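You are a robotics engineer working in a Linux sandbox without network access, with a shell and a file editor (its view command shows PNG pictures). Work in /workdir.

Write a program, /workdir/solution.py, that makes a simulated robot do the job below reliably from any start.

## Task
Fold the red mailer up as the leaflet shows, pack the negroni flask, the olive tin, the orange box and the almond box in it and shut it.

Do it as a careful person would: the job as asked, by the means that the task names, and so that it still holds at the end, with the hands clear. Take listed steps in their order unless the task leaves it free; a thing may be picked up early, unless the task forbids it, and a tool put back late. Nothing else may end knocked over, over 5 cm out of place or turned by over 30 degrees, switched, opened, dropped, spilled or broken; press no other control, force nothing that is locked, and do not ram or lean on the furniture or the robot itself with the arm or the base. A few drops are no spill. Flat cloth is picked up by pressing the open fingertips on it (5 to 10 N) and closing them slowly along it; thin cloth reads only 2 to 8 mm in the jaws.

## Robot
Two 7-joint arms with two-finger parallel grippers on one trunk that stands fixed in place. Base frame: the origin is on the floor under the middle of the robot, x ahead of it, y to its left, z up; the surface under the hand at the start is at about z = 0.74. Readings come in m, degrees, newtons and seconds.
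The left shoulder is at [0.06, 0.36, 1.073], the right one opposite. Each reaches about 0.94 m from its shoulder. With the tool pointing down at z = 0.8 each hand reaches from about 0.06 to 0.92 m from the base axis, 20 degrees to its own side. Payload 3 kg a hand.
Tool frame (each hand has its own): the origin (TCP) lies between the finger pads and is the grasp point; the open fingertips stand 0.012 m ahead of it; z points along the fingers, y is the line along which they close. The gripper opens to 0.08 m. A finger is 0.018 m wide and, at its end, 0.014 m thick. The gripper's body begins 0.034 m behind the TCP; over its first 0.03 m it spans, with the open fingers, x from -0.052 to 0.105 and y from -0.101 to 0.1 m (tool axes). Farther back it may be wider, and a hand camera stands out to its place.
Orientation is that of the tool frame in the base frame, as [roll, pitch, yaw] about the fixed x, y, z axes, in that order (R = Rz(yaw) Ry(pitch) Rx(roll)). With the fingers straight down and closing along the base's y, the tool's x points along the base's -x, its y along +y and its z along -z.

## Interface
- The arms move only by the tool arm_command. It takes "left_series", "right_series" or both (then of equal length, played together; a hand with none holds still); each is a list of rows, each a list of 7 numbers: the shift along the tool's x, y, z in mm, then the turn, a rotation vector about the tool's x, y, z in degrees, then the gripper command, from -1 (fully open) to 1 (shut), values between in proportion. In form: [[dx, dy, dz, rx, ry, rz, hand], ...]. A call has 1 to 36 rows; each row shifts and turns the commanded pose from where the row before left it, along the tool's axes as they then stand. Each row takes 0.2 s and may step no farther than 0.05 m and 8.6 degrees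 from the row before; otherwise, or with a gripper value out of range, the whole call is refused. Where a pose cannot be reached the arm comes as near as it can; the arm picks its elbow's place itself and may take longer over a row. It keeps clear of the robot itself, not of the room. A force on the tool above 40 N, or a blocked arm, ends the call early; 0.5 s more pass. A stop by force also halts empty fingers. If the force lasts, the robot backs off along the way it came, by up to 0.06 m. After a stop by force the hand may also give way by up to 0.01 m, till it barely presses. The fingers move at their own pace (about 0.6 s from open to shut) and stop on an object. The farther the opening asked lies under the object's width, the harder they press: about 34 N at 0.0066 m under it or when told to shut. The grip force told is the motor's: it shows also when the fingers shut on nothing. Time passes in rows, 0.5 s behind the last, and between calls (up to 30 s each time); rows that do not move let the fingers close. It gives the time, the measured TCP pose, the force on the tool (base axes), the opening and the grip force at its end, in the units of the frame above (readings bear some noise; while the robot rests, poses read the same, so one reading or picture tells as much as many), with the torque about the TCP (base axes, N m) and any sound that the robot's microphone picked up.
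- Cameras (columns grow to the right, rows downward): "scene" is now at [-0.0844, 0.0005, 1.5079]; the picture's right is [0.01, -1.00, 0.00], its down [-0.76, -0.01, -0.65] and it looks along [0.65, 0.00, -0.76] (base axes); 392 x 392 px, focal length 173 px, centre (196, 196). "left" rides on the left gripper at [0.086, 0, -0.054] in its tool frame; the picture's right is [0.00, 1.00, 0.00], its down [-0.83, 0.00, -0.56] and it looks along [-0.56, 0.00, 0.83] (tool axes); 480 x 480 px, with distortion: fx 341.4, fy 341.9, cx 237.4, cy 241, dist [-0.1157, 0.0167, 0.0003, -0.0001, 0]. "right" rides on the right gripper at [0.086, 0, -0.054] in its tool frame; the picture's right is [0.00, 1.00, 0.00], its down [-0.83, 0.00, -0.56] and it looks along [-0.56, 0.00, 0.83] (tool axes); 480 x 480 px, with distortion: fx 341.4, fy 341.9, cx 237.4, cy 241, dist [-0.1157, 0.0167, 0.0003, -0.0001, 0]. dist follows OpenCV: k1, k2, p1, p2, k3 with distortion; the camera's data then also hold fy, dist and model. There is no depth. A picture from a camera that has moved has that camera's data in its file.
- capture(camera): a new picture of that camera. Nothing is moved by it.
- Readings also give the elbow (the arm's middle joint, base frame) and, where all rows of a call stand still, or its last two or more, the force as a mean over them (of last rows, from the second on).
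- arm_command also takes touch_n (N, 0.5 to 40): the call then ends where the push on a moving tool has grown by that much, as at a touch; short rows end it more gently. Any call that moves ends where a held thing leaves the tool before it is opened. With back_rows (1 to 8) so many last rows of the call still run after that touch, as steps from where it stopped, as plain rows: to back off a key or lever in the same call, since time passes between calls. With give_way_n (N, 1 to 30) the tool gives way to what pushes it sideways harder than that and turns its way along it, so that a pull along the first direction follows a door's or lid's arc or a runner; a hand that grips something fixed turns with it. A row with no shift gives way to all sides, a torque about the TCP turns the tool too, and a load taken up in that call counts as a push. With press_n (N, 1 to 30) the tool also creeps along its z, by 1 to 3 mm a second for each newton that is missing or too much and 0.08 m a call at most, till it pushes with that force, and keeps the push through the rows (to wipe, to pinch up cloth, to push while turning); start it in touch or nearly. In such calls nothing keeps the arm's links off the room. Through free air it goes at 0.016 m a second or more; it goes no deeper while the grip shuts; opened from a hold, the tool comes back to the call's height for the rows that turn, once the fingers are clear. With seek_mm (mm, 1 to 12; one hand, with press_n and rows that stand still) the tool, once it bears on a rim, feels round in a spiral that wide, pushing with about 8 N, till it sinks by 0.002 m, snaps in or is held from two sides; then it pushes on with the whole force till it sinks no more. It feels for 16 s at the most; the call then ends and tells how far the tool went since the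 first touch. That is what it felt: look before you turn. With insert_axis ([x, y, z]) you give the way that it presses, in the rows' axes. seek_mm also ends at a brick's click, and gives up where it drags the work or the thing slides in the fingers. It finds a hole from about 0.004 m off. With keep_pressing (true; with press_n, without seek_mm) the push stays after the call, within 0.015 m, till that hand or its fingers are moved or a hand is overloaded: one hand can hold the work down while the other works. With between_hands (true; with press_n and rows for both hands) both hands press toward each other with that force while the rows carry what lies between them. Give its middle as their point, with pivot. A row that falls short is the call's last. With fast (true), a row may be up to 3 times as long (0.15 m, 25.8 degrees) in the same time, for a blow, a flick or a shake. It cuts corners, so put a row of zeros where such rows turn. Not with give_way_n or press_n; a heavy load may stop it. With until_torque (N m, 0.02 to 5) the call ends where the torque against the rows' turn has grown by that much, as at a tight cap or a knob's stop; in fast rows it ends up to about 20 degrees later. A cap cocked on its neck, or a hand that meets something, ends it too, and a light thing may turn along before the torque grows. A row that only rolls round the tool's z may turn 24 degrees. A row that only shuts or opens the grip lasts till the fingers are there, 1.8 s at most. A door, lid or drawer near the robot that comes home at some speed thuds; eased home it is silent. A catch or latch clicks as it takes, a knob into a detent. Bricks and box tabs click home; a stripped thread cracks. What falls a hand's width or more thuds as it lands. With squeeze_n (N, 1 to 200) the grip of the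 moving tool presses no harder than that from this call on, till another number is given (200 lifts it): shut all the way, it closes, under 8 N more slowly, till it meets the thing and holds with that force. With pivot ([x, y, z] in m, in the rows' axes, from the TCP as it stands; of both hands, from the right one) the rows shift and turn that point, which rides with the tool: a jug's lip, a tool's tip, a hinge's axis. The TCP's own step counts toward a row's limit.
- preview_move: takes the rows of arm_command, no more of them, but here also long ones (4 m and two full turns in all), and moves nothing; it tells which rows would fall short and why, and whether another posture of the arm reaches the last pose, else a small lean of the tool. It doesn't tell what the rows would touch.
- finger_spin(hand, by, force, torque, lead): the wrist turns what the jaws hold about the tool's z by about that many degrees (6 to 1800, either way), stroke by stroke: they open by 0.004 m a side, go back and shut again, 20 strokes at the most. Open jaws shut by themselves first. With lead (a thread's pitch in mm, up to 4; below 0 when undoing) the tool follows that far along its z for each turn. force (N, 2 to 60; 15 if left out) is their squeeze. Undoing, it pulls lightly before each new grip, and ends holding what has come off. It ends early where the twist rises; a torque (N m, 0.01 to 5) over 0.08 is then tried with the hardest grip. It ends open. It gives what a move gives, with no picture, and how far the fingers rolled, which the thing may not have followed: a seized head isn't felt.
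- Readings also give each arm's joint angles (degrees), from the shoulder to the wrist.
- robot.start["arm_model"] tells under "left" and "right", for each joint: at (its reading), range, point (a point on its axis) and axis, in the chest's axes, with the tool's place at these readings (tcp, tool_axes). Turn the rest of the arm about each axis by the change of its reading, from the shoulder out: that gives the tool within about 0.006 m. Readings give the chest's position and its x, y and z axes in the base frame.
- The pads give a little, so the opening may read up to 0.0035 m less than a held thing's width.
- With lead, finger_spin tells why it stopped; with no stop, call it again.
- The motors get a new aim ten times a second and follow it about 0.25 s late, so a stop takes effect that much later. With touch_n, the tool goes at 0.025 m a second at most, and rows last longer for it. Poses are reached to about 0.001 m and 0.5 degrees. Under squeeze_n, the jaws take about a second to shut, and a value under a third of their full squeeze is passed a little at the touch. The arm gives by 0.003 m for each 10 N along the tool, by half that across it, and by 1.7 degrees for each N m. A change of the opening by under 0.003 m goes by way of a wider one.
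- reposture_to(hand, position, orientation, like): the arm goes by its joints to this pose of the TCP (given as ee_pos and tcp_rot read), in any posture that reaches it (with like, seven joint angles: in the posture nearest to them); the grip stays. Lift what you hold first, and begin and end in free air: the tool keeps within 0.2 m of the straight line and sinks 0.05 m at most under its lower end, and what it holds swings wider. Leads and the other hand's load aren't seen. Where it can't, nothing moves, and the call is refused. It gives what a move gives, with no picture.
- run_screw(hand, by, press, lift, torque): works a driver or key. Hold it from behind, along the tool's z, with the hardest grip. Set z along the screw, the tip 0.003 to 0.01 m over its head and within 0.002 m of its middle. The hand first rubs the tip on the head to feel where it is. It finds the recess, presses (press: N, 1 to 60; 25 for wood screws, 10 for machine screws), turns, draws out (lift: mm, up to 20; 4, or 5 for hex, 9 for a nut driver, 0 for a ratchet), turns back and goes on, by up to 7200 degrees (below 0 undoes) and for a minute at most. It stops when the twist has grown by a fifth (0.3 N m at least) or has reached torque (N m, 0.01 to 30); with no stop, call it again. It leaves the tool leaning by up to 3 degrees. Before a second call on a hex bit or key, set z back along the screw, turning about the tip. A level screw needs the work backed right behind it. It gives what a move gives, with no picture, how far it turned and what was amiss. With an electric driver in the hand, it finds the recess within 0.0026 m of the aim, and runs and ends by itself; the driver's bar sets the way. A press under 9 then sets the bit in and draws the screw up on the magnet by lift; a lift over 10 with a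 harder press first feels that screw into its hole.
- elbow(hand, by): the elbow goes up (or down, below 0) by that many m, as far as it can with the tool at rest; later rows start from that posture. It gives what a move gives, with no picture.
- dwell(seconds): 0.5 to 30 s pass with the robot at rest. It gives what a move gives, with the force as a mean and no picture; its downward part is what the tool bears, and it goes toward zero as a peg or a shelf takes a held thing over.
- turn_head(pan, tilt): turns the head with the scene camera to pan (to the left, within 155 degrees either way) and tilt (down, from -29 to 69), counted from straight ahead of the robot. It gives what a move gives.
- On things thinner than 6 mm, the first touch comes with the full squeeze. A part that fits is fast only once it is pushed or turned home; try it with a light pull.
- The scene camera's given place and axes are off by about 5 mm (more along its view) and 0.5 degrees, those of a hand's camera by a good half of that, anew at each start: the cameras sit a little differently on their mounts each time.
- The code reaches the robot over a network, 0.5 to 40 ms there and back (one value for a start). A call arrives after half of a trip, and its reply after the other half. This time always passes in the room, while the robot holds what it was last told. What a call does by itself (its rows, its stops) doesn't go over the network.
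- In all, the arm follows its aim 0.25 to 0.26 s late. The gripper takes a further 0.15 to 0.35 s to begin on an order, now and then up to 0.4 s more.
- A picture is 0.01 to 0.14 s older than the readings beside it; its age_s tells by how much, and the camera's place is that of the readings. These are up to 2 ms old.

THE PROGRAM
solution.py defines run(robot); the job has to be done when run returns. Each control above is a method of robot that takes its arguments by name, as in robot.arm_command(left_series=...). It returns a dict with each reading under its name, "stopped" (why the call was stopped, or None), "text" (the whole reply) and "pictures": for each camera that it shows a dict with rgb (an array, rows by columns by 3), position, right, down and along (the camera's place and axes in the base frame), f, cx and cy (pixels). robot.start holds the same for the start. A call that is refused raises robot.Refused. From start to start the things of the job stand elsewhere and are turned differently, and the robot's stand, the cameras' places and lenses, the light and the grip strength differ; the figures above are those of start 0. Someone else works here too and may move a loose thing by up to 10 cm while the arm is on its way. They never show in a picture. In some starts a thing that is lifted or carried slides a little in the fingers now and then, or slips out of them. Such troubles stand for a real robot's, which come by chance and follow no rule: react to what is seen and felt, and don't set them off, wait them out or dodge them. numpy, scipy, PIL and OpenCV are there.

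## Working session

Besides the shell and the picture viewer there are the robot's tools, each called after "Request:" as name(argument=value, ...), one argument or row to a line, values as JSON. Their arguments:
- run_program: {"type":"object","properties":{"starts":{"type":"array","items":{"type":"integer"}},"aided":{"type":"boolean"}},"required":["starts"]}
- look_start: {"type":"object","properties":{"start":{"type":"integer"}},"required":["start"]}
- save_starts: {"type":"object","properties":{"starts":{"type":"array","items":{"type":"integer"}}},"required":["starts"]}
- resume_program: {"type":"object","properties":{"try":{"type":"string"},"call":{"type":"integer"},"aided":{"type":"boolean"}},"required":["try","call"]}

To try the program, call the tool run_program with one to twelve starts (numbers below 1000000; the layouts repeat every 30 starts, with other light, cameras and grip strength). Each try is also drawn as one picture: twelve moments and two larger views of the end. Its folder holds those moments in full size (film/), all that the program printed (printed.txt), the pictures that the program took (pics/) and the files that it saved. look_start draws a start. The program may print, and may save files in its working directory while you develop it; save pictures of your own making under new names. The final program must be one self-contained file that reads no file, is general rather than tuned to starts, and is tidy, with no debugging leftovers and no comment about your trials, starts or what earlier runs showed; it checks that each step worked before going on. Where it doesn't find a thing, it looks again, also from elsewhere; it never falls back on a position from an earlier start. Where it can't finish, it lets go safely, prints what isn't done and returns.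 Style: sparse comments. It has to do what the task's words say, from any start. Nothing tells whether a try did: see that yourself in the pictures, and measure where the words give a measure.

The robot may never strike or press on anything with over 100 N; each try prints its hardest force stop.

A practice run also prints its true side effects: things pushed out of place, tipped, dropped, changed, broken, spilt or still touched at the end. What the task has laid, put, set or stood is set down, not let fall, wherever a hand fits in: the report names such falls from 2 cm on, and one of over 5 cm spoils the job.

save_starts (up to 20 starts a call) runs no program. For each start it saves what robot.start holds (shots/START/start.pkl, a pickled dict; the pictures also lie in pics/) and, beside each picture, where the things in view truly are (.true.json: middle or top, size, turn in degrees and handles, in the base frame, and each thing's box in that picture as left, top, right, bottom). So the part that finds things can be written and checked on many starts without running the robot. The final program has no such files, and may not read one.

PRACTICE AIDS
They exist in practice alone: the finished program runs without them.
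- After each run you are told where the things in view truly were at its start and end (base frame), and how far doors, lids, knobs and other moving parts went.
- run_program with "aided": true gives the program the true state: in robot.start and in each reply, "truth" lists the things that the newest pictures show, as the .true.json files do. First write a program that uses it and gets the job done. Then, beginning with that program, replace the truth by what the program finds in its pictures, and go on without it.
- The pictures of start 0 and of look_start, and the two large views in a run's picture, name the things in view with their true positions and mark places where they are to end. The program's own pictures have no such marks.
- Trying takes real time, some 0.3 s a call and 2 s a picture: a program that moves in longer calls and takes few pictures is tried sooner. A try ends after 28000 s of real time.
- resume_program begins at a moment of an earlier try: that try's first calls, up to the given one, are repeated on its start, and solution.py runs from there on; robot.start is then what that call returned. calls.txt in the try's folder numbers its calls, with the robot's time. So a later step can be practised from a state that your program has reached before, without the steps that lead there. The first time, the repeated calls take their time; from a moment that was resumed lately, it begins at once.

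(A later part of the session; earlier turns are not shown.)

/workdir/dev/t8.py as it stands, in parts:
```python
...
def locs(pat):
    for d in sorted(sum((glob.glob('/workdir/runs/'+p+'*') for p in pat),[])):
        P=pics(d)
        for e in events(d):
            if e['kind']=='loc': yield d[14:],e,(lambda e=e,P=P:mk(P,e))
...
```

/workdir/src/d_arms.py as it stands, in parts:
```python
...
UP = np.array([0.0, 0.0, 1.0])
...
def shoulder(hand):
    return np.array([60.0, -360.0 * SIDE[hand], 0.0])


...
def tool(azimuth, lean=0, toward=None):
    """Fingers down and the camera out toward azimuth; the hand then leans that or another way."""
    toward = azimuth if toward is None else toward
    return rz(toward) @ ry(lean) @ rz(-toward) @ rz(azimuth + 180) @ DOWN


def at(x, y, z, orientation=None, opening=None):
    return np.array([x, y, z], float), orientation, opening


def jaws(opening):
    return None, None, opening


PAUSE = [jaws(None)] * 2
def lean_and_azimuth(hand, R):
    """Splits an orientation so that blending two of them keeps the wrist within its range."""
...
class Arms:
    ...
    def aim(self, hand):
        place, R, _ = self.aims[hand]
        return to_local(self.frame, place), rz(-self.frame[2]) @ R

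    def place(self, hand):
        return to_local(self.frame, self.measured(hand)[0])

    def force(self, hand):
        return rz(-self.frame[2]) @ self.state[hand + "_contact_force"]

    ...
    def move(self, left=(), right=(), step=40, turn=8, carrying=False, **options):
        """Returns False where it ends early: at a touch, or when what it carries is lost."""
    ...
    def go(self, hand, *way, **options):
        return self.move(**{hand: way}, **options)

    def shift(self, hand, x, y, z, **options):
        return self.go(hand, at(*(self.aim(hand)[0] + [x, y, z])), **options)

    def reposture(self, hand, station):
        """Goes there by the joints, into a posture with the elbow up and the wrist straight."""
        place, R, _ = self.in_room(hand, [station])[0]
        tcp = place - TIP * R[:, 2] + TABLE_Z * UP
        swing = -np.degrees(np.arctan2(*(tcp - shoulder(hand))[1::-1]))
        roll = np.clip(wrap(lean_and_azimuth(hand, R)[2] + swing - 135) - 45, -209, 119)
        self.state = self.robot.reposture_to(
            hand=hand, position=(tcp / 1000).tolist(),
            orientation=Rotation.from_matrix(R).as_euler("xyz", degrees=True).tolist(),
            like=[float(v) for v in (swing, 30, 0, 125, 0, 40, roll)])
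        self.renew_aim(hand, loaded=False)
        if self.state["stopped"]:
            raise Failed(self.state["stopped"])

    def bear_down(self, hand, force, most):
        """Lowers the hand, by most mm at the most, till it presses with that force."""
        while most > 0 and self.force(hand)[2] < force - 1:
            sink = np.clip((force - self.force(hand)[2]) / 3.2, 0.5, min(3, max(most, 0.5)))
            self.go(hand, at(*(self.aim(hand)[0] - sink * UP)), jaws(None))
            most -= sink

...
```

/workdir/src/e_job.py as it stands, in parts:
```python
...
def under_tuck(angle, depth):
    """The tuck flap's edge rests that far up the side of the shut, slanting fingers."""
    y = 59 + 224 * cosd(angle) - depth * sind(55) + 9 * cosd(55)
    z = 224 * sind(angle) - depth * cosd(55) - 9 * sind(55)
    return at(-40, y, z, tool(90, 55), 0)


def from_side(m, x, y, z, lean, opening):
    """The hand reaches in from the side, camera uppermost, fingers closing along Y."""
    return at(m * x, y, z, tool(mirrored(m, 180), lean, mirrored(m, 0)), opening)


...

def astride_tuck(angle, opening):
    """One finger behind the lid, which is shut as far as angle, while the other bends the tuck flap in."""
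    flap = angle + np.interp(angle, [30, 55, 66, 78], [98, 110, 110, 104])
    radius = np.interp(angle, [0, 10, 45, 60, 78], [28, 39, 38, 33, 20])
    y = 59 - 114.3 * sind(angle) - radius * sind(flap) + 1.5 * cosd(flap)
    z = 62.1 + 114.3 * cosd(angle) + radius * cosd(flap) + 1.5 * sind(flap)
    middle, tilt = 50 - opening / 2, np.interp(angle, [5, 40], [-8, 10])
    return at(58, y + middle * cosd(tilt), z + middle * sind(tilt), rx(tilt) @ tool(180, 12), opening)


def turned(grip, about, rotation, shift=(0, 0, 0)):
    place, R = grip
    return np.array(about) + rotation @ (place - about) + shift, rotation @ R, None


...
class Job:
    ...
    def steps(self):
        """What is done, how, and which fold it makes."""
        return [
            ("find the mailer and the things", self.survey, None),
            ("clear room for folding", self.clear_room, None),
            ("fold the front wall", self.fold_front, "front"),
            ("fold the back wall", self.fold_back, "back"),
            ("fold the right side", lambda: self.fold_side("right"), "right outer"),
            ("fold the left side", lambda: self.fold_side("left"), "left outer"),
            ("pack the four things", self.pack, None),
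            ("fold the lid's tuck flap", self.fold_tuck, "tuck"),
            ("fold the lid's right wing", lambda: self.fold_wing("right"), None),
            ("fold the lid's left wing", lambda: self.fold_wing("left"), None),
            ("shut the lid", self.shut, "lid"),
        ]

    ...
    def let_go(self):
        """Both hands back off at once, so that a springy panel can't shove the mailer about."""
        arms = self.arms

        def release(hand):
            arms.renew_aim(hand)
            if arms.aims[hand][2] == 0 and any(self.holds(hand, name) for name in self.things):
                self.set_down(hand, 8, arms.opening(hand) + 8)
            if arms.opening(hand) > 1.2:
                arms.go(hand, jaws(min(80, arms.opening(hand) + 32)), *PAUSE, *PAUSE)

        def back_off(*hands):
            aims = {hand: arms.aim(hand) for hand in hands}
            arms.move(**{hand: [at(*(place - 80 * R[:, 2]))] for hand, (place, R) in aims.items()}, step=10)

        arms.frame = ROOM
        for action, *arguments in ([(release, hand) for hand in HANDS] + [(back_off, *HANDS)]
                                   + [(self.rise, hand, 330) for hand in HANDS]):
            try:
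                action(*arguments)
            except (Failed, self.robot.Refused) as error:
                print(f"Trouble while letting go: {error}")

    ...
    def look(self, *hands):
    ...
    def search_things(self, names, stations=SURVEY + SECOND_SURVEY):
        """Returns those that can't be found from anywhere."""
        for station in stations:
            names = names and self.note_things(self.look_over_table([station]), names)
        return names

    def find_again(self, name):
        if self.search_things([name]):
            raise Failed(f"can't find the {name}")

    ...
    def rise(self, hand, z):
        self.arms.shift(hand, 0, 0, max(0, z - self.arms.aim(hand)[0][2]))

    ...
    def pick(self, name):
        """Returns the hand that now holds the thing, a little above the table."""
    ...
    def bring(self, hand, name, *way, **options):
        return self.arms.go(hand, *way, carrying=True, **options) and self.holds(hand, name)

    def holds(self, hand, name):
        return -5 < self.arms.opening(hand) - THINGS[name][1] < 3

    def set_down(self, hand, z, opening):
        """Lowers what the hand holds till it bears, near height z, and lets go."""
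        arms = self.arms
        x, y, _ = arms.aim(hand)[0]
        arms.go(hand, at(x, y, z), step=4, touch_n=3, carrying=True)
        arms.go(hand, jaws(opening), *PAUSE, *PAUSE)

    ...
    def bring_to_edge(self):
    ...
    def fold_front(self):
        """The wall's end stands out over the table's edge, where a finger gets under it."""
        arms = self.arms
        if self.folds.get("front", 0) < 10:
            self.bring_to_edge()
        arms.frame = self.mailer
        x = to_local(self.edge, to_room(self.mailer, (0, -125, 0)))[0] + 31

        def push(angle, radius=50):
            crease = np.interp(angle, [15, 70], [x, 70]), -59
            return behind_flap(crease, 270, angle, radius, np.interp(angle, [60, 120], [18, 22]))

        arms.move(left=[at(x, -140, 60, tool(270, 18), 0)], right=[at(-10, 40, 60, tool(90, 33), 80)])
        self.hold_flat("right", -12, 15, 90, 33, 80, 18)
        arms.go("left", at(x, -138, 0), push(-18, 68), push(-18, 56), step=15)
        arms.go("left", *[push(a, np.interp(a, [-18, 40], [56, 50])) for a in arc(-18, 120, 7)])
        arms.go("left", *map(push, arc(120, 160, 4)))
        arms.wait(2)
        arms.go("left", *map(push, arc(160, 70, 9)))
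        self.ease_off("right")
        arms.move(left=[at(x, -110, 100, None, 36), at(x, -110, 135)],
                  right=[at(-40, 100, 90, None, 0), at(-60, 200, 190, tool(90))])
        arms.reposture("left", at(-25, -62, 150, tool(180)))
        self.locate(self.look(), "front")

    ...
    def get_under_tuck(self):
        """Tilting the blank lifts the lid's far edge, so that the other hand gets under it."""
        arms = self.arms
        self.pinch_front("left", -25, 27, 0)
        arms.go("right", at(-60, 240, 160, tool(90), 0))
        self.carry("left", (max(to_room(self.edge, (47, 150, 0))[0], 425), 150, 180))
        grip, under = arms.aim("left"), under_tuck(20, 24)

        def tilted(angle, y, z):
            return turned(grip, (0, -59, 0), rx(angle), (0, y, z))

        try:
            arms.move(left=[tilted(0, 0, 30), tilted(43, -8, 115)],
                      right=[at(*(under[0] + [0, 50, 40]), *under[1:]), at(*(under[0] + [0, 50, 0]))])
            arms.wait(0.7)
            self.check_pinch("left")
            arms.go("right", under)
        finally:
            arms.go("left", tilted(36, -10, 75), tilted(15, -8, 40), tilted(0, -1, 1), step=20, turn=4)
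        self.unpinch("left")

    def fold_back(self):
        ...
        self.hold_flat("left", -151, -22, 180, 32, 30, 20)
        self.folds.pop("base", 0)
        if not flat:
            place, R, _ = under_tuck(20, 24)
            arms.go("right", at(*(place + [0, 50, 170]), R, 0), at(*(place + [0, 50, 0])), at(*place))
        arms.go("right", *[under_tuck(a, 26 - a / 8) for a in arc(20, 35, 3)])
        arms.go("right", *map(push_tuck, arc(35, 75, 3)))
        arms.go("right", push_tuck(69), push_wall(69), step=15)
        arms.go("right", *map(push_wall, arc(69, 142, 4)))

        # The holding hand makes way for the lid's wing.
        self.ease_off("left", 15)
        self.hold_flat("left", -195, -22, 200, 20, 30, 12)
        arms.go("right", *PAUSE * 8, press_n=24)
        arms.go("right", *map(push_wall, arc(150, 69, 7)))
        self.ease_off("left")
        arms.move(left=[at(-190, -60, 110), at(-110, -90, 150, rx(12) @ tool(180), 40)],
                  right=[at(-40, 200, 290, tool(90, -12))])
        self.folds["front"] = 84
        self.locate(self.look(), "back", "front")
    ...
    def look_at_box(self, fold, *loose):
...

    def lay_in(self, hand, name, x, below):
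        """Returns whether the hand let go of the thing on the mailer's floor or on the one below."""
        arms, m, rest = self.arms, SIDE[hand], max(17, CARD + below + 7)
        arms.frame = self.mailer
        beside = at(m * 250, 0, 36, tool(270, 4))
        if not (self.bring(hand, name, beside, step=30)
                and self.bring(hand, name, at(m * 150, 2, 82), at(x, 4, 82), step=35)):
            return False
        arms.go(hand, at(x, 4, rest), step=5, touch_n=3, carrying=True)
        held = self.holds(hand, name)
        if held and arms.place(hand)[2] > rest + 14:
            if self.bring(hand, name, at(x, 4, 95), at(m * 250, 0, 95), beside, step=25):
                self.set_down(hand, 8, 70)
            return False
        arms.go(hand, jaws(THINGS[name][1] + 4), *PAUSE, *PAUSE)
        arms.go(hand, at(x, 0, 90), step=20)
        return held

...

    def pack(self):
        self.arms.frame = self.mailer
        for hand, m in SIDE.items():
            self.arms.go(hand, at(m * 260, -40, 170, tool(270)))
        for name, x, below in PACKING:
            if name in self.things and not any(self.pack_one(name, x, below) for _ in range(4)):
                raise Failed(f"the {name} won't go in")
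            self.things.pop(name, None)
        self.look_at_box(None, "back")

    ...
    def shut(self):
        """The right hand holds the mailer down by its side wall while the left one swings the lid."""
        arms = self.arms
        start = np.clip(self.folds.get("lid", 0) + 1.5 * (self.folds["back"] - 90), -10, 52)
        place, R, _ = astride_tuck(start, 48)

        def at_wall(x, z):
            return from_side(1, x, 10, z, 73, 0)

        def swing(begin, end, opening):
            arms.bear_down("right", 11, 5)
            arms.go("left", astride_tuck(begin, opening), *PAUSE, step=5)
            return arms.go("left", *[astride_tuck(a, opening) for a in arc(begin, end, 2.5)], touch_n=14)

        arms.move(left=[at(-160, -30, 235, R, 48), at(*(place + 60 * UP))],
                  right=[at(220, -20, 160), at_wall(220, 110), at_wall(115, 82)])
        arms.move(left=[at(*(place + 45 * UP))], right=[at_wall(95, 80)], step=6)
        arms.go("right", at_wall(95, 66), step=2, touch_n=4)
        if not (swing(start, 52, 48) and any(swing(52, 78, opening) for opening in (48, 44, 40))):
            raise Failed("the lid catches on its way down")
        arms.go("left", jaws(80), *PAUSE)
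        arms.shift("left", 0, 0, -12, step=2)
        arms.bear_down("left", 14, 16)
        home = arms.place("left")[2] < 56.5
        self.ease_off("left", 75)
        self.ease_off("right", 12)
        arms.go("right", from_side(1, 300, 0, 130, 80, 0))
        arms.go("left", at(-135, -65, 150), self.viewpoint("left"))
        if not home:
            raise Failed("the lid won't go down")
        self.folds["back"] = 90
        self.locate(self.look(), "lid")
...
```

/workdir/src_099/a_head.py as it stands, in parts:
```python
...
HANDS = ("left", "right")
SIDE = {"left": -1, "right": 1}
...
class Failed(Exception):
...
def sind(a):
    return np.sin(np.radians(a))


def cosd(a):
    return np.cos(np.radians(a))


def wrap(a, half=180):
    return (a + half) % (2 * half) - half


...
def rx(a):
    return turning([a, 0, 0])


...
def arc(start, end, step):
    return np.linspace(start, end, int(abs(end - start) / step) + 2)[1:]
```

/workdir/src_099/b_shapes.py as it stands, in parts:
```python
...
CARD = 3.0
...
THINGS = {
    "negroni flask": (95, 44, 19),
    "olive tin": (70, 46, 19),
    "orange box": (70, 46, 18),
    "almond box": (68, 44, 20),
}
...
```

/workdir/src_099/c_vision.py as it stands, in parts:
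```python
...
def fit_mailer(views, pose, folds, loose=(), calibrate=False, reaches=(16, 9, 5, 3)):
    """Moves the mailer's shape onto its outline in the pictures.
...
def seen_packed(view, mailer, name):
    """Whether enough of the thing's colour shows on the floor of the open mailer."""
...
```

```bash
cd /workdir; python3 - <<'E'
p='src/d_arms.py'; s=open(p).read()
s=s.replace('''        swing = -np.degrees(np.arctan2(*(tcp - shoulder(hand))[1::-1]))
        roll = np.clip(wrap(lean_and_azimuth(hand, R)[2] + swing - 135) - 45, -209, 119)
''','''        swing = SIDE[hand] * np.degrees(np.arctan2(*(tcp - shoulder(hand))[1::-1]))
        roll = np.clip(swing - SIDE[hand] * (lean_and_azimuth(hand, R)[2] - 180), -209, 119)
''')
s=s.replace('''    def reposture(self, hand, station):
''','''    def reposture(self, hand, station=jaws(None)):
''')
open(p,'w').write(s)
p='src/e_job.py'; s=open(p).read()
a=s.index('def astride_tuck'); b=s.index('def turned(')
s=s[:a]+'''def astride_tuck(angle, opening, further):
    """One finger behind the lid, which is shut as far as angle, while the other bends the tuck flap in."""
    flap = angle + np.interp(angle, [30, 55, 66, 78], [98, 110, 110, 104])
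    radius = np.interp(angle, [45, 55, 60, 78], [30, 33, 33, 20])
    y = 59 - 114.3 * sind(angle) - radius * sind(flap) + 1.5 * cosd(flap)
    z = 62.1 + 114.3 * cosd(angle) + radius * cosd(flap) + 1.5 * sind(flap)
    middle, tilt = further + opening / 2, np.interp(angle, [5, 40], [-8, 10])
    return at(52, y + middle * cosd(tilt), z + middle * sind(tilt), rx(tilt) @ tool(180, 6), opening)


'''+s[b:]
a=s.index('        place, R, _ = astride_tuck(start, 48)'); b=s.index('        arms.go("left", jaws(80), *PAUSE)\n        arms.shift("left", 0, 0, -12')
s=s[:a]+'''        place, R, _ = astride_tuck(start, 56, 2)

        def at_wall(x, z):
            return from_side(1, x, 10, z, 73, 0)

        def swing(begin, end, *grip):
            arms.bear_down("right", 11, 5)
            arms.go("left", astride_tuck(begin, *grip), *PAUSE * 2, step=5)
            return arms.go("left", *[astride_tuck(angle, *grip) for angle in arc(begin, end, 2.5)], touch_n=14)

        arms.move(left=[at(-160, -30, 235, R, 56), at(*(place + 60 * UP))],
                  right=[at(220, -20, 160), at_wall(220, 110), at_wall(115, 82)])
        arms.move(left=[at(*(place + 45 * UP))], right=[at_wall(95, 80)], step=6)
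        arms.go("right", at_wall(95, 66), step=2, touch_n=4)
        arms.bear_down("right", 11, 5)
        # The jaws stay narrow at first, lest the lid lag and the flap's edge get in between them.
        if not (arms.go("left", at(*place), step=5, touch_n=14) and swing(start, 52, 40, 0)
                and any(swing(52, 78, 50 - further, further) for further in (2, 6, 10))):
            raise Failed("the lid catches on its way down")
'''+s[b:]
s=s.replace('[2] < 56.5','[2] < 56')
s=s.replace('''            self.bring_to_edge()
''','''            self.bring_to_edge()
        for hand in HANDS:
            arms.reposture(hand)
''')
s=s.replace('''        grip, under = arms.aim("left"), under_tuck(20, 24)
''','''        grip, (under, R, _) = arms.aim("left"), under_tuck(20, 24)
''')
s=s.replace('''                      right=[at(*(under[0] + [0, 50, 40]), *under[1:]), at(*(under[0] + [0, 50, 0]))])
''','''                      right=[at(*(under + [0, 50, 40]), R), at(*(under + [0, 50, -20]))])
''')
s=s.replace('''            arms.go("right", under)
''','''            arms.go("right", at(*(under - 20 * UP)), at(*under))
''')
s=s.replace('''        arms.go("right", *map(push_wall, arc(69, 142, 4)))
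''','''        arms.go("right", *map(push_wall, arc(69, 142, 4)))
        if np.linalg.norm(arms.force("right")) < 2.5:
            raise Failed("the finger has missed the back wall")
''')
open(p,'w').write(s)
E
cat dev/t8.py
```

```text
exec(open('/workdir/dev/t6.py').read().split("if __name__=='__main__':\n    import time")[0])
def draw(v,pose=None,folds=None):
    im=np.ascontiguousarray(np.clip(v.rgb*(200/np.percentile(v.rgb,95)),0,255).astype(np.uint8)[:,:,::-1])
    if pose is None: return im
    S=mailer_solids(pose,folds); marks,normals=silhouette(v,S)
    if not len(marks): return im
    px=v.project(marked(np.vstack(S),marks)); o,fd=edge_offsets(v,px,normals,3)
    for p,k,oo in zip(px,fd,o): cv2.circle(im,tuple(np.int32(p+.5)),1,(0,255,0) if k and abs(oo)<2 else (255,0,0),-1)
    return im
def locs(pat):
    for d in sorted(sum((glob.glob('/workdir/runs/'+p+'*') for p in pat),[])):
        P=pics(d)
        for e in events(d):
            if e['kind']=='loc': yield d[14:],e,(lambda e=e,P=P:mk(P,e))
def grid(ims,c):
    ims=ims+[ims[0]*0]*(-len(ims)%c); cv2.imwrite('/workdir/dev/v.png',np.vstack([np.hstack(ims[i:i+c]) for i in range(0,len(ims),c)]))
```

```bash
cd /workdir; SCENE=0 dev/b; cat > dev/q.py <<'E'
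exec(open('/workdir/dev/t8.py').read())
for d,e,mkv in locs(['101_start172','101_start169','100_start159','101_start166']):
    if e['fold'] is None and e['folds'].get('left outer',0)>80:
        v=mkv(); T=e['truth']
        p,f,q=fit_mailer(v,e['pose'],e['folds'],('back','lid'))
        p,f,q=fit_mailer(v,p,e['folds'],('back','lid'))
        p0,f0,q0=fit_mailer(v,e['pose'],e['folds'],('back',))
        print(d,e['n'],'q %.2f %.2f'%(q0,q),'back %.1f %.1f'%(f0['back'],f['back']),'lid %.1f'%f['lid'],'true',T.get('back wall',{}).get('now'),T.get('lid',{}).get('now'),np.round(np.subtract(p,p0),1))
E
python3 dev/q.py
```

```text
100_start159 266 q 0.88 0.87 back 87.4 85.8 lid 2.6 true None None [-0.  0. -0.]
100_start159 339 q 0.90 0.89 back 87.4 85.6 lid 2.9 true None None [-0.  0. -0.]
100_start159 365 q 0.76 0.82 back 88.4 91.1 lid -3.7 true None None [ 0.1 -0.6 -0.2]
100_start159 381 q 0.82 0.88 back 87.2 90.8 lid -5.2 true None None [ 0.2 -0.   0. ]
101_start166 235 q 0.89 0.90 back 87.6 85.2 lid 3.7 true None None [-0.1  0.2 -0. ]
101_start166 308 q 0.97 0.97 back 87.7 84.8 lid 4.3 true None None [-0.  0. -0.]
101_start166 334 q 0.85 0.89 back 89.1 92.1 lid -4.1 true None None [ 0.1 -0.9  0. ]
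101_start166 350 q 0.90 0.94 back 89.1 91.9 lid -4.3 true None None [ 0.2 -0.2  0.1]
101_start169 230 q 0.89 0.91 back 88.6 85.2 lid 5.2 true None None [-0.   0.3  0. ]
101_start169 303 q 0.95 0.97 back 88.5 85.2 lid 5.0 true None None [-0.  0. -0.]
101_start169 329 q 0.94 0.91 back 89.0 91.7 lid -3.6 true None None [ 0.1 -0.6  0. ]
101_start169 345 q 0.90 0.93 back 88.8 91.5 lid -3.9 true None None [ 0.3 -0.  -0.1]
101_start172 285 q 0.81 0.90 back 94.7 86.9 lid 10.9 true None None [ 0.  -0.5  0. ]
101_start172 428 q 0.80 0.83 back 95.2 89.8 lid 7.8 true None 11.0 [-0.3  0.1  0.3]
101_start172 539 q 0.71 0.72 back 94.6 93.3 lid 1.9 true 85.8 10.1 [-0.2  0.   0.2]
```

```bash
cd /workdir; python3 - <<'E'
p='src/e_job.py'; s=open(p).read()
a=s.index('    def lay_in('); b=s.index('    def pack(self):')
s=s[:a]+'''    def lid_angle(self):
        """Counted from upright, with the back wall's lean taken into it."""
        return self.folds.get("lid", 0) + 1.5 * (self.folds["back"] - 90)

    def lay_in(self, hand, name, x, below):
        """Returns whether the hand let go of the thing on the mailer's floor or on the one below."""
        arms, m, rest = self.arms, SIDE[hand], max(17, CARD + below + 7)
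        arms.frame = self.mailer
        beside = at(m * 250, 0, 36, tool(270, 4))
        y = np.clip(-3 * self.lid_angle(), -30, 3)
        if not (self.bring(hand, name, beside, step=30)
                and self.bring(hand, name, at(m * 150, y, 82), at(x, y, 82), step=35)):
            return False
        arms.go(hand, at(x, 4, 76), at(x, 4, rest), step=5, touch_n=3, carrying=True)
        held = self.holds(hand, name)
        if held and arms.place(hand)[2] > rest + 14:
            if self.bring(hand, name, at(x, 4, 85), at(x, y, 85), at(m * 250, y, 85), beside, step=25):
                self.set_down(hand, 8, 70)
            return False
        arms.go(hand, jaws(THINGS[name][1] + 4), *PAUSE, *PAUSE)
        arms.go(hand, at(x, 0, 90), step=20)
        return held

    def pack_one(self, name, x, below):
        """Returns whether the thing is then in the mailer."""
        arms = self.arms
        hand = self.pick(name)
        laid = self.lay_in(hand, name, x, below)
        self.rise(hand, 90)
        arms.go(hand, at(x, -25, 150, tool(270), 50))
        seen = seen_packed(self.look(hand)[0], self.mailer, name)
        arms.go(hand, at(SIDE[hand] * 250, -40, 130))
        if seen:
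            return True
        self.look_at_box(None, "back")
        if laid:
            return bool(self.search_things([name]))
        self.find_again(name)
        return False

'''+s[b:]
s=s.replace('''        arms = self.arms
        start = np.clip(self.folds.get("lid", 0) + 1.5 * (self.folds["back"] - 90), -10, 52)
''','''        arms, start = self.arms, np.clip(self.lid_angle(), -10, 52)
''')
open(p,'w').write(s)
E
SCENE=0 dev/b; grep -h "held thing left" runs/09[4-9]*/trace.txt runs/10*/trace.txt | grep -E "bring|lay_in|set_down" | cut -c1-110; ls runs/*/trace.txt | wc -l
```

```text
18 bring:947<put_aside:979 R[536 -453 38]F[-1 -1 0]w0 box[582 -57 0]-54t0 STOP stopped in row 8 (right hand): 
279 bring:947<lay_in:1366 R[248 -1 35]F[0 1 0]w0 box[-1 -1 0]-0t0 STOP stopped in row 6 (right hand): the held
331 bring:947<lay_in:1367 R[35 3 80]F[1 0 0]w0 box[-1 0 0]-0t0 STOP stopped in row 8 (right hand): the held th
311 bring:947<lay_in:1366 R[329 -63 37]F[-1 0 0]w0 box[0 0 0]+0t0 STOP stopped in row 7 (right hand): the held
97
```

Request:
run_program(
  starts=[172,169,173,174],
  aided=true,
)

```text
start 172: the program ran to its end; ended at 287 s after 160 calls; force stops 3, the hardest at 40 N; side effects: none; picture: runs/102_start172/film.png
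truly, at the start (base frame, m): red mailer middle [0.557, -0.022, 0.741], turned -168.0 degrees; negroni flask middle [0.416, 0.326, 0.749], turned 128.0 degrees; red mailer inside top [0.558, -0.026, 0.743], turned -168.0 degrees; olive tin middle [0.64, 0.281, 0.749], turned -6.0 degrees; orange box middle [0.397, -0.212, 0.749], turned 54.0 degrees; almond box middle [0.386, -0.331, 0.75], turned 0.0 degrees; red mailer tuck flap middle [0.612, -0.275, 0.741], turned to -0.0 degrees (shut 90.0, open 0.0); red mailer lid middle [0.594, -0.194, 0.741], turned to -0.0 degrees (shut 90.0, open 0.0); red mailer right lid wing middle [0.488, -0.218, 0.741], turned to 0.0 degrees (shut 90.0, open 0.0); red mailer left lid wing middle [0.7, -0.172, 0.741], turned to 0.0 degrees (shut 90.0, open 0.0); red mailer back wall middle [0.576, -0.109, 0.741], turned to -0.0 degrees (shut 90.0, open 0.0); red mailer left front ear middle [0.657, 0.089, 0.741], turned to -0.0 degrees (shut 90.0, open 0.0); red mailer right back ear middle [0.457, -0.133, 0.741], turned to 0.0 degrees (shut 90.0, open 0.0); red mailer left back ear middle [0.694, -0.082, 0.741], turned to 0.0 degrees (shut 90.0, open 0.0); red mailer front wall middle [0.538, 0.064, 0.741], turned to 0.0 degrees (shut 90.0, open 0.0); red mailer left outer wall middle [0.682, 0.005, 0.741], turned to -0.0 degrees (shut 90.0, open 0.0)
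truly, at the end (base frame, m): red mailer middle [0.424, 0.151, 0.742], turned -180.0 degrees; negroni flask middle [0.546, 0.454, 0.749], turned 179.0 degrees; red mailer inside top [0.424, 0.147, 0.743], turned -180.0 degrees; olive tin middle [0.415, 0.455, 0.749], turned 0.0 degrees; orange box middle [0.651, -0.455, 0.749], turned 0.0 degrees; almond box middle [0.54, -0.455, 0.75], turned 0.0 degrees; red mailer front wall middle [0.424, 0.214, 0.771], turned to 82.7 degrees (shut 90.0, open 0.0); red mailer left front ear middle [0.542, 0.227, 0.768], turned to -28.6 degrees (shut 90.0, open 0.0); red mailer right front ear middle [0.305, 0.223, 0.768], turned to -22.2 degrees (shut 90.0, open 0.0); red mailer tuck flap middle [0.424, -0.107, 0.742], turned to 0.4 degrees (shut 90.0, open 0.0); red mailer left outer wall middle [0.552, 0.152, 0.742], turned to 0.2 degrees (shut 90.0, open 0.0); red mailer left wall top middle [0.585, 0.152, 0.742], turned to -0.0 degrees (shut 90.0, open 0.0); red mailer back wall middle [0.424, 0.063, 0.741], turned to -0.0 degrees (shut 90.0, open 0.0); red mailer right outer wall middle [0.296, 0.151, 0.741], turned to -0.6 degrees (shut 90.0, open 0.0); red mailer left back ear middle [0.545, 0.064, 0.742], turned to 0.3 degrees (shut 90.0, open 0.0); red mailer left inner wall middle [0.617, 0.152, 0.742], turned to -0.0 degrees (shut 90.0, open 0.0)
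truly, parts that move: red mailer tuck flap turns from 90 (shut) to 0 (open) degrees: -0 at the start, -0 to 0.4 on the way, 0.4 at the end; red mailer lid turns from 90 (shut) to 0 (open) degrees: -0 at the start, -0.1 to 0.2 on the way, 0.1 at the end; red mailer right lid wing turns from 90 (shut) to 0 (open) degrees: 0 at the start, 0 to 0.2 on the way, 0.2 at the end; red mailer left lid wing turns from 90 (shut) to 0 (open) degrees: 0 at the start, 0 to 0.4 on the way, 0.3 at the end; red mailer back wall turns from 90 (shut) to 0 (open) degrees: -0 at the start, -0.2 to 0.9 on the way, -0 at the end; red mailer left front ear turns from 90 (shut) to 0 (open) degrees: -0 at the start, -59.3 to 0.1 on the way, -28.6 at the end; red mailer right back ear turns from 90 (shut) to 0 (open) degrees: 0 at the start, 0 to 0.1 on the way, 0.1 at the end; red mailer left back ear turns from 90 (shut) to 0 (open) degrees: 0 at the start, 0 to 0.3 on the way, 0.3 at the end
Trouble: stopped in row 9 (right hand): the force on the tool passed its limit at 40 N (the readings are from after the stop); the commanded pose is now the measured one
Trouble: stopped in row 9 (right hand): the force on the tool passed its limit at 40 N (the readings are from after the stop); the commanded pose is now the measured one
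Trouble: stopped in row 9 (right hand): the force on the tool passed its limit at 40 N (the readings are from after the stop); the commanded pose is now the measured one
FAILED fold the back wall stopped in row 9 (right hand): the force on the tool passed its limit at 40 N (the readings are from after the stop); the commanded pose is now the measured one

start 169: the program ran to its end; ended at 283 s after 155 calls; force stops 3, the hardest at 51 N; side effects: none; picture: runs/102_start169/film.png
truly, at the start (base frame, m): red mailer middle [0.624, -0.098, 0.741], turned 138.0 degrees; negroni flask middle [0.548, 0.144, 0.749], turned 168.0 degrees; red mailer inside top [0.621, -0.101, 0.743], turned 138.0 degrees; olive tin middle [0.628, 0.234, 0.749], turned -155.0 degrees; orange box middle [0.727, -0.369, 0.749], turned -159.0 degrees; almond box middle [0.581, -0.451, 0.75], turned 57.0 degrees; red mailer tuck flap middle [0.451, -0.29, 0.741], turned to -0.0 degrees (shut 90.0, open 0.0); red mailer right inner wall middle [0.48, 0.032, 0.741], turned to 0.0 degrees (shut 90.0, open 0.0); red mailer right wall top middle [0.504, 0.01, 0.741], turned to 0.0 degrees (shut 90.0, open 0.0); red mailer left lid wing middle [0.586, -0.302, 0.741], turned to 0.0 degrees (shut 90.0, open 0.0); red mailer right outer wall middle [0.529, -0.012, 0.741], turned to -0.0 degrees (shut 90.0, open 0.0); red mailer lid middle [0.506, -0.228, 0.741], turned to -0.0 degrees (shut 90.0, open 0.0); red mailer right front ear middle [0.592, 0.048, 0.741], turned to -0.0 degrees (shut 90.0, open 0.0); red mailer right back ear middle [0.476, -0.081, 0.741], turned to 0.0 degrees (shut 90.0, open 0.0); red mailer left back ear middle [0.655, -0.243, 0.741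], turned to 0.0 degrees (shut 90.0, open 0.0); red mailer back wall middle [0.564, -0.163, 0.741], turned to -0.0 degrees (shut 90.0, open 0.0)
truly, at the end (base frame, m): red mailer middle [0.423, 0.15, 0.742], turned -180.0 degrees; negroni flask middle [0.662, 0.454, 0.749], turned -180.0 degrees; red mailer inside top [0.423, 0.146, 0.743], turned -180.0 degrees; olive tin middle [0.54, 0.455, 0.749], turned -179.0 degrees; orange box middle [0.469, -0.454, 0.749], turned -180.0 degrees; almond box middle [0.581, -0.451, 0.75], turned 57.0 degrees; red mailer front wall middle [0.422, 0.213, 0.771], turned to 82.3 degrees (shut 90.0, open 0.0); red mailer left front ear middle [0.54, 0.226, 0.768], turned to -29.2 degrees (shut 90.0, open 0.0); red mailer right front ear middle [0.304, 0.225, 0.768], turned to -29.1 degrees (shut 90.0, open 0.0); red mailer tuck flap middle [0.424, -0.109, 0.742], turned to 0.3 degrees (shut 90.0, open 0.0); red mailer left outer wall middle [0.551, 0.151, 0.742], turned to 0.3 degrees (shut 90.0, open 0.0); red mailer left wall top middle [0.584, 0.151, 0.742], turned to 0.0 degrees (shut 90.0, open 0.0); red mailer back wall middle [0.423, 0.061, 0.741], turned to 0.0 degrees (shut 90.0, open 0.0); red mailer right outer wall middle [0.295, 0.149, 0.741], turned to -0.5 degrees (shut 90.0, open 0.0); red mailer left back ear middle [0.544, 0.063, 0.742], turned to 0.4 degrees (shut 90.0, open 0.0); red mailer left inner wall middle [0.616, 0.151, 0.742], turned to 0.0 degrees (shut 90.0, open 0.0)
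truly, parts that move: red mailer tuck flap turns from 90 (shut) to 0 (open) degrees: -0 at the start, -0 to 0.3 on the way, 0.3 at the end; red mailer right inner wall turns from 90 (shut) to 0 (open) degrees: 0 at the start, 0 to 0 on the way, -0 at the end; red mailer right wall top turns from 90 (shut) to 0 (open) degrees: 0 at the start, 0 to 0 on the way, -0 at the end; red mailer left lid wing turns from 90 (shut) to 0 (open) degrees: 0 at the start, 0 to 0.4 on the way, 0.4 at the end; red mailer right outer wall turns from 90 (shut) to 0 (open) degrees: -0 at the start, -0.5 to 0.1 on the way, -0.5 at the end; red mailer lid turns from 90 (shut) to 0 (open) degrees: -0 at the start, -0 to 0.5 on the way, 0.3 at the end; red mailer right front ear turns from 90 (shut) to 0 (open) degrees: -0 at the start, -60.3 to 0.2 on the way, -29.1 at the end; red mailer right back ear turns from 90 (shut) to 0 (open) degrees: 0 at the start, 0 to 0.2 on the way, 0.2 at the end
Trouble: stopped in row 9 (right hand): the force on the tool passed its limit at 40 N (the readings are from after the stop); the commanded pose is now the measured one
Trouble: stopped in row 9 (right hand): the force on the tool passed its limit at 40 N (the readings are from after the stop); the commanded pose is now the measured one
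Trouble: stopped in row 9 (right hand): the force on the tool passed its limit at 51 N (the readings are from after the stop); the commanded pose is now the measured one
FAILED fold the back wall stopped in row 9 (right hand): the force on the tool passed its limit at 51 N (the readings are from after the stop); the commanded pose is now the measured one

start 173: the program ran to its end; ended at 329 s after 185 calls; force stops 3, the hardest at 40 N; side effects: none; picture: runs/102_start173/film.png
truly, at the start (base frame, m): red mailer middle [0.539, -0.025, 0.741], turned -79.0 degrees; negroni flask middle [0.499, 0.277, 0.749], turned -122.0 degrees; red mailer inside top [0.543, -0.024, 0.743], turned -79.0 degrees; olive tin middle [0.609, 0.222, 0.749], turned -24.0 degrees; orange box middle [0.834, -0.36, 0.749], turned -87.0 degrees; almond box middle [0.754, -0.286, 0.75], turned 92.0 degrees; red mailer right inner wall middle [0.577, -0.215, 0.741], turned to 0.0 degrees (shut 90.0, open 0.0); red mailer left inner wall middle [0.501, 0.164, 0.741], turned to 0.0 degrees (shut 90.0, open 0.0); red mailer right wall top middle [0.571, -0.183, 0.741], turned to 0.0 degrees (shut 90.0, open 0.0); red mailer left wall top middle [0.508, 0.133, 0.741], turned to 0.0 degrees (shut 90.0, open 0.0); red mailer right back ear middle [0.649, -0.127, 0.741], turned to 0.0 degrees (shut 90.0, open 0.0); red mailer right outer wall middle [0.564, -0.151, 0.741], turned to -0.0 degrees (shut 90.0, open 0.0); red mailer left outer wall middle [0.514, 0.1, 0.741], turned to -0.0 degrees (shut 90.0, open 0.0); red mailer left front ear middle [0.43, 0.076, 0.741], turned to -0.0 degrees (shut 90.0, open 0.0); red mailer left back ear middle [0.601,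 0.111, 0.741], turned to 0.0 degrees (shut 90.0, open 0.0); red mailer right lid wing middle [0.734, -0.097, 0.741], turned to 0.0 degrees (shut 90.0, open 0.0)
truly, at the end (base frame, m): red mailer middle [0.425, 0.152, 0.742], turned 180.0 degrees; negroni flask middle [0.543, 0.455, 0.749], turned -180.0 degrees; red mailer inside top [0.425, 0.148, 0.743], turned 180.0 degrees; olive tin middle [0.672, 0.455, 0.749], turned 0.0 degrees; orange box middle [0.536, -0.454, 0.749], turned 179.0 degrees; almond box middle [0.655, -0.452, 0.75], turned -1.0 degrees; red mailer front wall middle [0.425, 0.214, 0.77], turned to 82.5 degrees (shut 90.0, open 0.0); red mailer left front ear middle [0.543, 0.227, 0.768], turned to -29.3 degrees (shut 90.0, open 0.0); red mailer right front ear middle [0.307, 0.227, 0.768], turned to -29.2 degrees (shut 90.0, open 0.0); red mailer tuck flap middle [0.425, -0.107, 0.742], turned to 0.3 degrees (shut 90.0, open 0.0); red mailer left outer wall middle [0.553, 0.151, 0.742], turned to 0.4 degrees (shut 90.0, open 0.0); red mailer left wall top middle [0.586, 0.151, 0.742], turned to 0.4 degrees (shut 90.0, open 0.0); red mailer back wall middle [0.425, 0.063, 0.742], turned to -0.0 degrees (shut 90.0, open 0.0); red mailer right outer wall middle [0.297, 0.152, 0.741], turned to -0.5 degrees (shut 90.0, open 0.0); red mailer left back ear middle [0.546, 0.064, 0.742], turned to 0.5 degrees (shut 90.0, open 0.0); red mailer left inner wall middle [0.618, 0.151, 0.742], turned to -0.0 degrees (shut 90.0, open 0.0)
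truly, parts that move: red mailer right inner wall turns from 90 (shut) to 0 (open) degrees: 0 at the start, 0 to 0 on the way, -0 at the end; red mailer left inner wall turns from 90 (shut) to 0 (open) degrees: 0 at the start, 0 to 0 on the way, -0 at the end; red mailer right wall top turns from 90 (shut) to 0 (open) degrees: 0 at the start, 0 to 0.4 on the way, 0.3 at the end; red mailer left wall top turns from 90 (shut) to 0 (open) degrees: 0 at the start, 0 to 0.4 on the way, 0.4 at the end; red mailer right back ear turns from 90 (shut) to 0 (open) degrees: 0 at the start, 0 to 0.1 on the way, 0.1 at the end; red mailer right outer wall turns from 90 (shut) to 0 (open) degrees: -0 at the start, -0.5 to -0 on the way, -0.5 at the end; red mailer left outer wall turns from 90 (shut) to 0 (open) degrees: -0 at the start, -0 to 0.5 on the way, 0.4 at the end; red mailer left front ear turns from 90 (shut) to 0 (open) degrees: -0 at the start, -60.8 to 0.1 on the way, -29.3 at the end
Trouble: stopped in row 9 (right hand): the force on the tool passed its limit at 40 N (the readings are from after the stop); the commanded pose is now the measured one
Trouble: stopped in row 9 (right hand): the force on the tool passed its limit at 40 N (the readings are from after the stop); the commanded pose is now the measured one
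Trouble: stopped in row 9 (right hand): the force on the tool passed its limit at 40 N (the readings are from after the stop); the commanded pose is now the measured one
FAILED fold the back wall stopped in row 9 (right hand): the force on the tool passed its limit at 40 N (the readings are from after the stop); the commanded pose is now the measured one

start 174: the program ran to its end; ended at 302 s after 163 calls; force stops 3, the hardest at 60 N; side effects: none; picture: runs/102_start174/film.png
truly, at the start (base frame, m): red mailer middle [0.545, -0.141, 0.741], turned -107.0 degrees; negroni flask middle [0.567, 0.25, 0.749], turned 8.0 degrees; red mailer inside top [0.549, -0.142, 0.743], turned -107.0 degrees; olive tin middle [0.719, 0.113, 0.749], turned -53.0 degrees; orange box middle [0.532, -0.511, 0.749], turned -49.0 degrees; almond box middle [0.647, -0.423, 0.75], turned 121.0 degrees; red mailer right inner wall middle [0.49, -0.326, 0.741], turned to 0.0 degrees (shut 90.0, open 0.0); red mailer right wall top middle [0.499, -0.295, 0.741], turned to 0.0 degrees (shut 90.0, open 0.0); red mailer right outer wall middle [0.509, -0.264, 0.741], turned to -0.0 degrees (shut 90.0, open 0.0); red mailer left inner wall middle [0.6, 0.044, 0.741], turned to 0.0 degrees (shut 90.0, open 0.0); red mailer right back ear middle [0.594, -0.282, 0.741], turned to 0.0 degrees (shut 90.0, open 0.0); red mailer right front ear middle [0.427, -0.232, 0.741], turned to -0.0 degrees (shut 90.0, open 0.0); red mailer left wall top middle [0.591, 0.013, 0.741], turned to 0.0 degrees (shut 90.0, open 0.0); red mailer left outer wall middle [0.582, -0.019, 0.741], turned to -0.0 degrees (shut 90.0, open 0.0); red mailer left back ear middle [0.663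, -0.05, 0.741], turned to 0.0 degrees (shut 90.0, open 0.0); red mailer left front ear middle [0.496, 0.0, 0.741], turned to -0.0 degrees (shut 90.0, open 0.0)
truly, at the end (base frame, m): red mailer middle [0.474, 0.15, 0.742], turned -180.0 degrees; negroni flask middle [0.541, 0.455, 0.749], turned 0.0 degrees; red mailer inside top [0.474, 0.146, 0.743], turned -180.0 degrees; olive tin middle [0.674, 0.454, 0.749], turned 1.0 degrees; orange box middle [0.532, -0.511, 0.749], turned -49.0 degrees; almond box middle [0.62, -0.455, 0.75], turned 180.0 degrees; red mailer front wall middle [0.474, 0.213, 0.77], turned to 81.8 degrees (shut 90.0, open 0.0); red mailer left front ear middle [0.592, 0.226, 0.768], turned to -29.1 degrees (shut 90.0, open 0.0); red mailer right front ear middle [0.356, 0.225, 0.768], turned to -29.0 degrees (shut 90.0, open 0.0); red mailer tuck flap middle [0.474, -0.109, 0.742], turned to 0.4 degrees (shut 90.0, open 0.0); red mailer left outer wall middle [0.602, 0.15, 0.742], turned to 0.3 degrees (shut 90.0, open 0.0); red mailer left wall top middle [0.635, 0.15, 0.742], turned to 0.3 degrees (shut 90.0, open 0.0); red mailer back wall middle [0.474, 0.061, 0.742], turned to -0.1 degrees (shut 90.0, open 0.0); red mailer right outer wall middle [0.346, 0.15, 0.741], turned to -0.7 degrees (shut 90.0, open 0.0); red mailer left back ear middle [0.595, 0.063, 0.742], turned to 0.6 degrees (shut 90.0, open 0.0); red mailer left inner wall middle [0.667, 0.15, 0.742], turned to -0.0 degrees (shut 90.0, open 0.0)
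truly, parts that move: red mailer right inner wall turns from 90 (shut) to 0 (open) degrees: 0 at the start, 0 to 0 on the way, -0 at the end; red mailer right wall top turns from 90 (shut) to 0 (open) degrees: 0 at the start, 0 to 0.5 on the way, 0.4 at the end; red mailer right outer wall turns from 90 (shut) to 0 (open) degrees: -0 at the start, -0.7 to -0 on the way, -0.7 at the end; red mailer left inner wall turns from 90 (shut) to 0 (open) degrees: 0 at the start, 0 to 0 on the way, -0 at the end; red mailer right back ear turns from 90 (shut) to 0 (open) degrees: 0 at the start, 0 to 0.1 on the way, 0.1 at the end; red mailer right front ear turns from 90 (shut) to 0 (open) degrees: -0 at the start, -60 to 0.1 on the way, -29 at the end; red mailer left wall top turns from 90 (shut) to 0 (open) degrees: 0 at the start, 0 to 0.4 on the way, 0.3 at the end; red mailer left outer wall turns from 90 (shut) to 0 (open) degrees: -0 at the start, -0 to 0.5 on the way, 0.3 at the end
Trouble: stopped in row 9 (right hand): the force on the tool passed its limit at 40 N (the readings are from after the stop); the commanded pose is now the measured one
Trouble: stopped in row 9 (right hand): the force on the tool passed its limit at 60 N (the readings are from after the stop); the commanded pose is now the measured one
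Trouble: stopped in row 9 (right hand): the force on the tool passed its limit at 40 N (the readings are from after the stop); the commanded pose is now the measured one
FAILED fold the back wall stopped in row 9 (right hand): the force on the tool passed its limit at 40 N (the readings are from after the stop); the commanded pose is now the measured one
```

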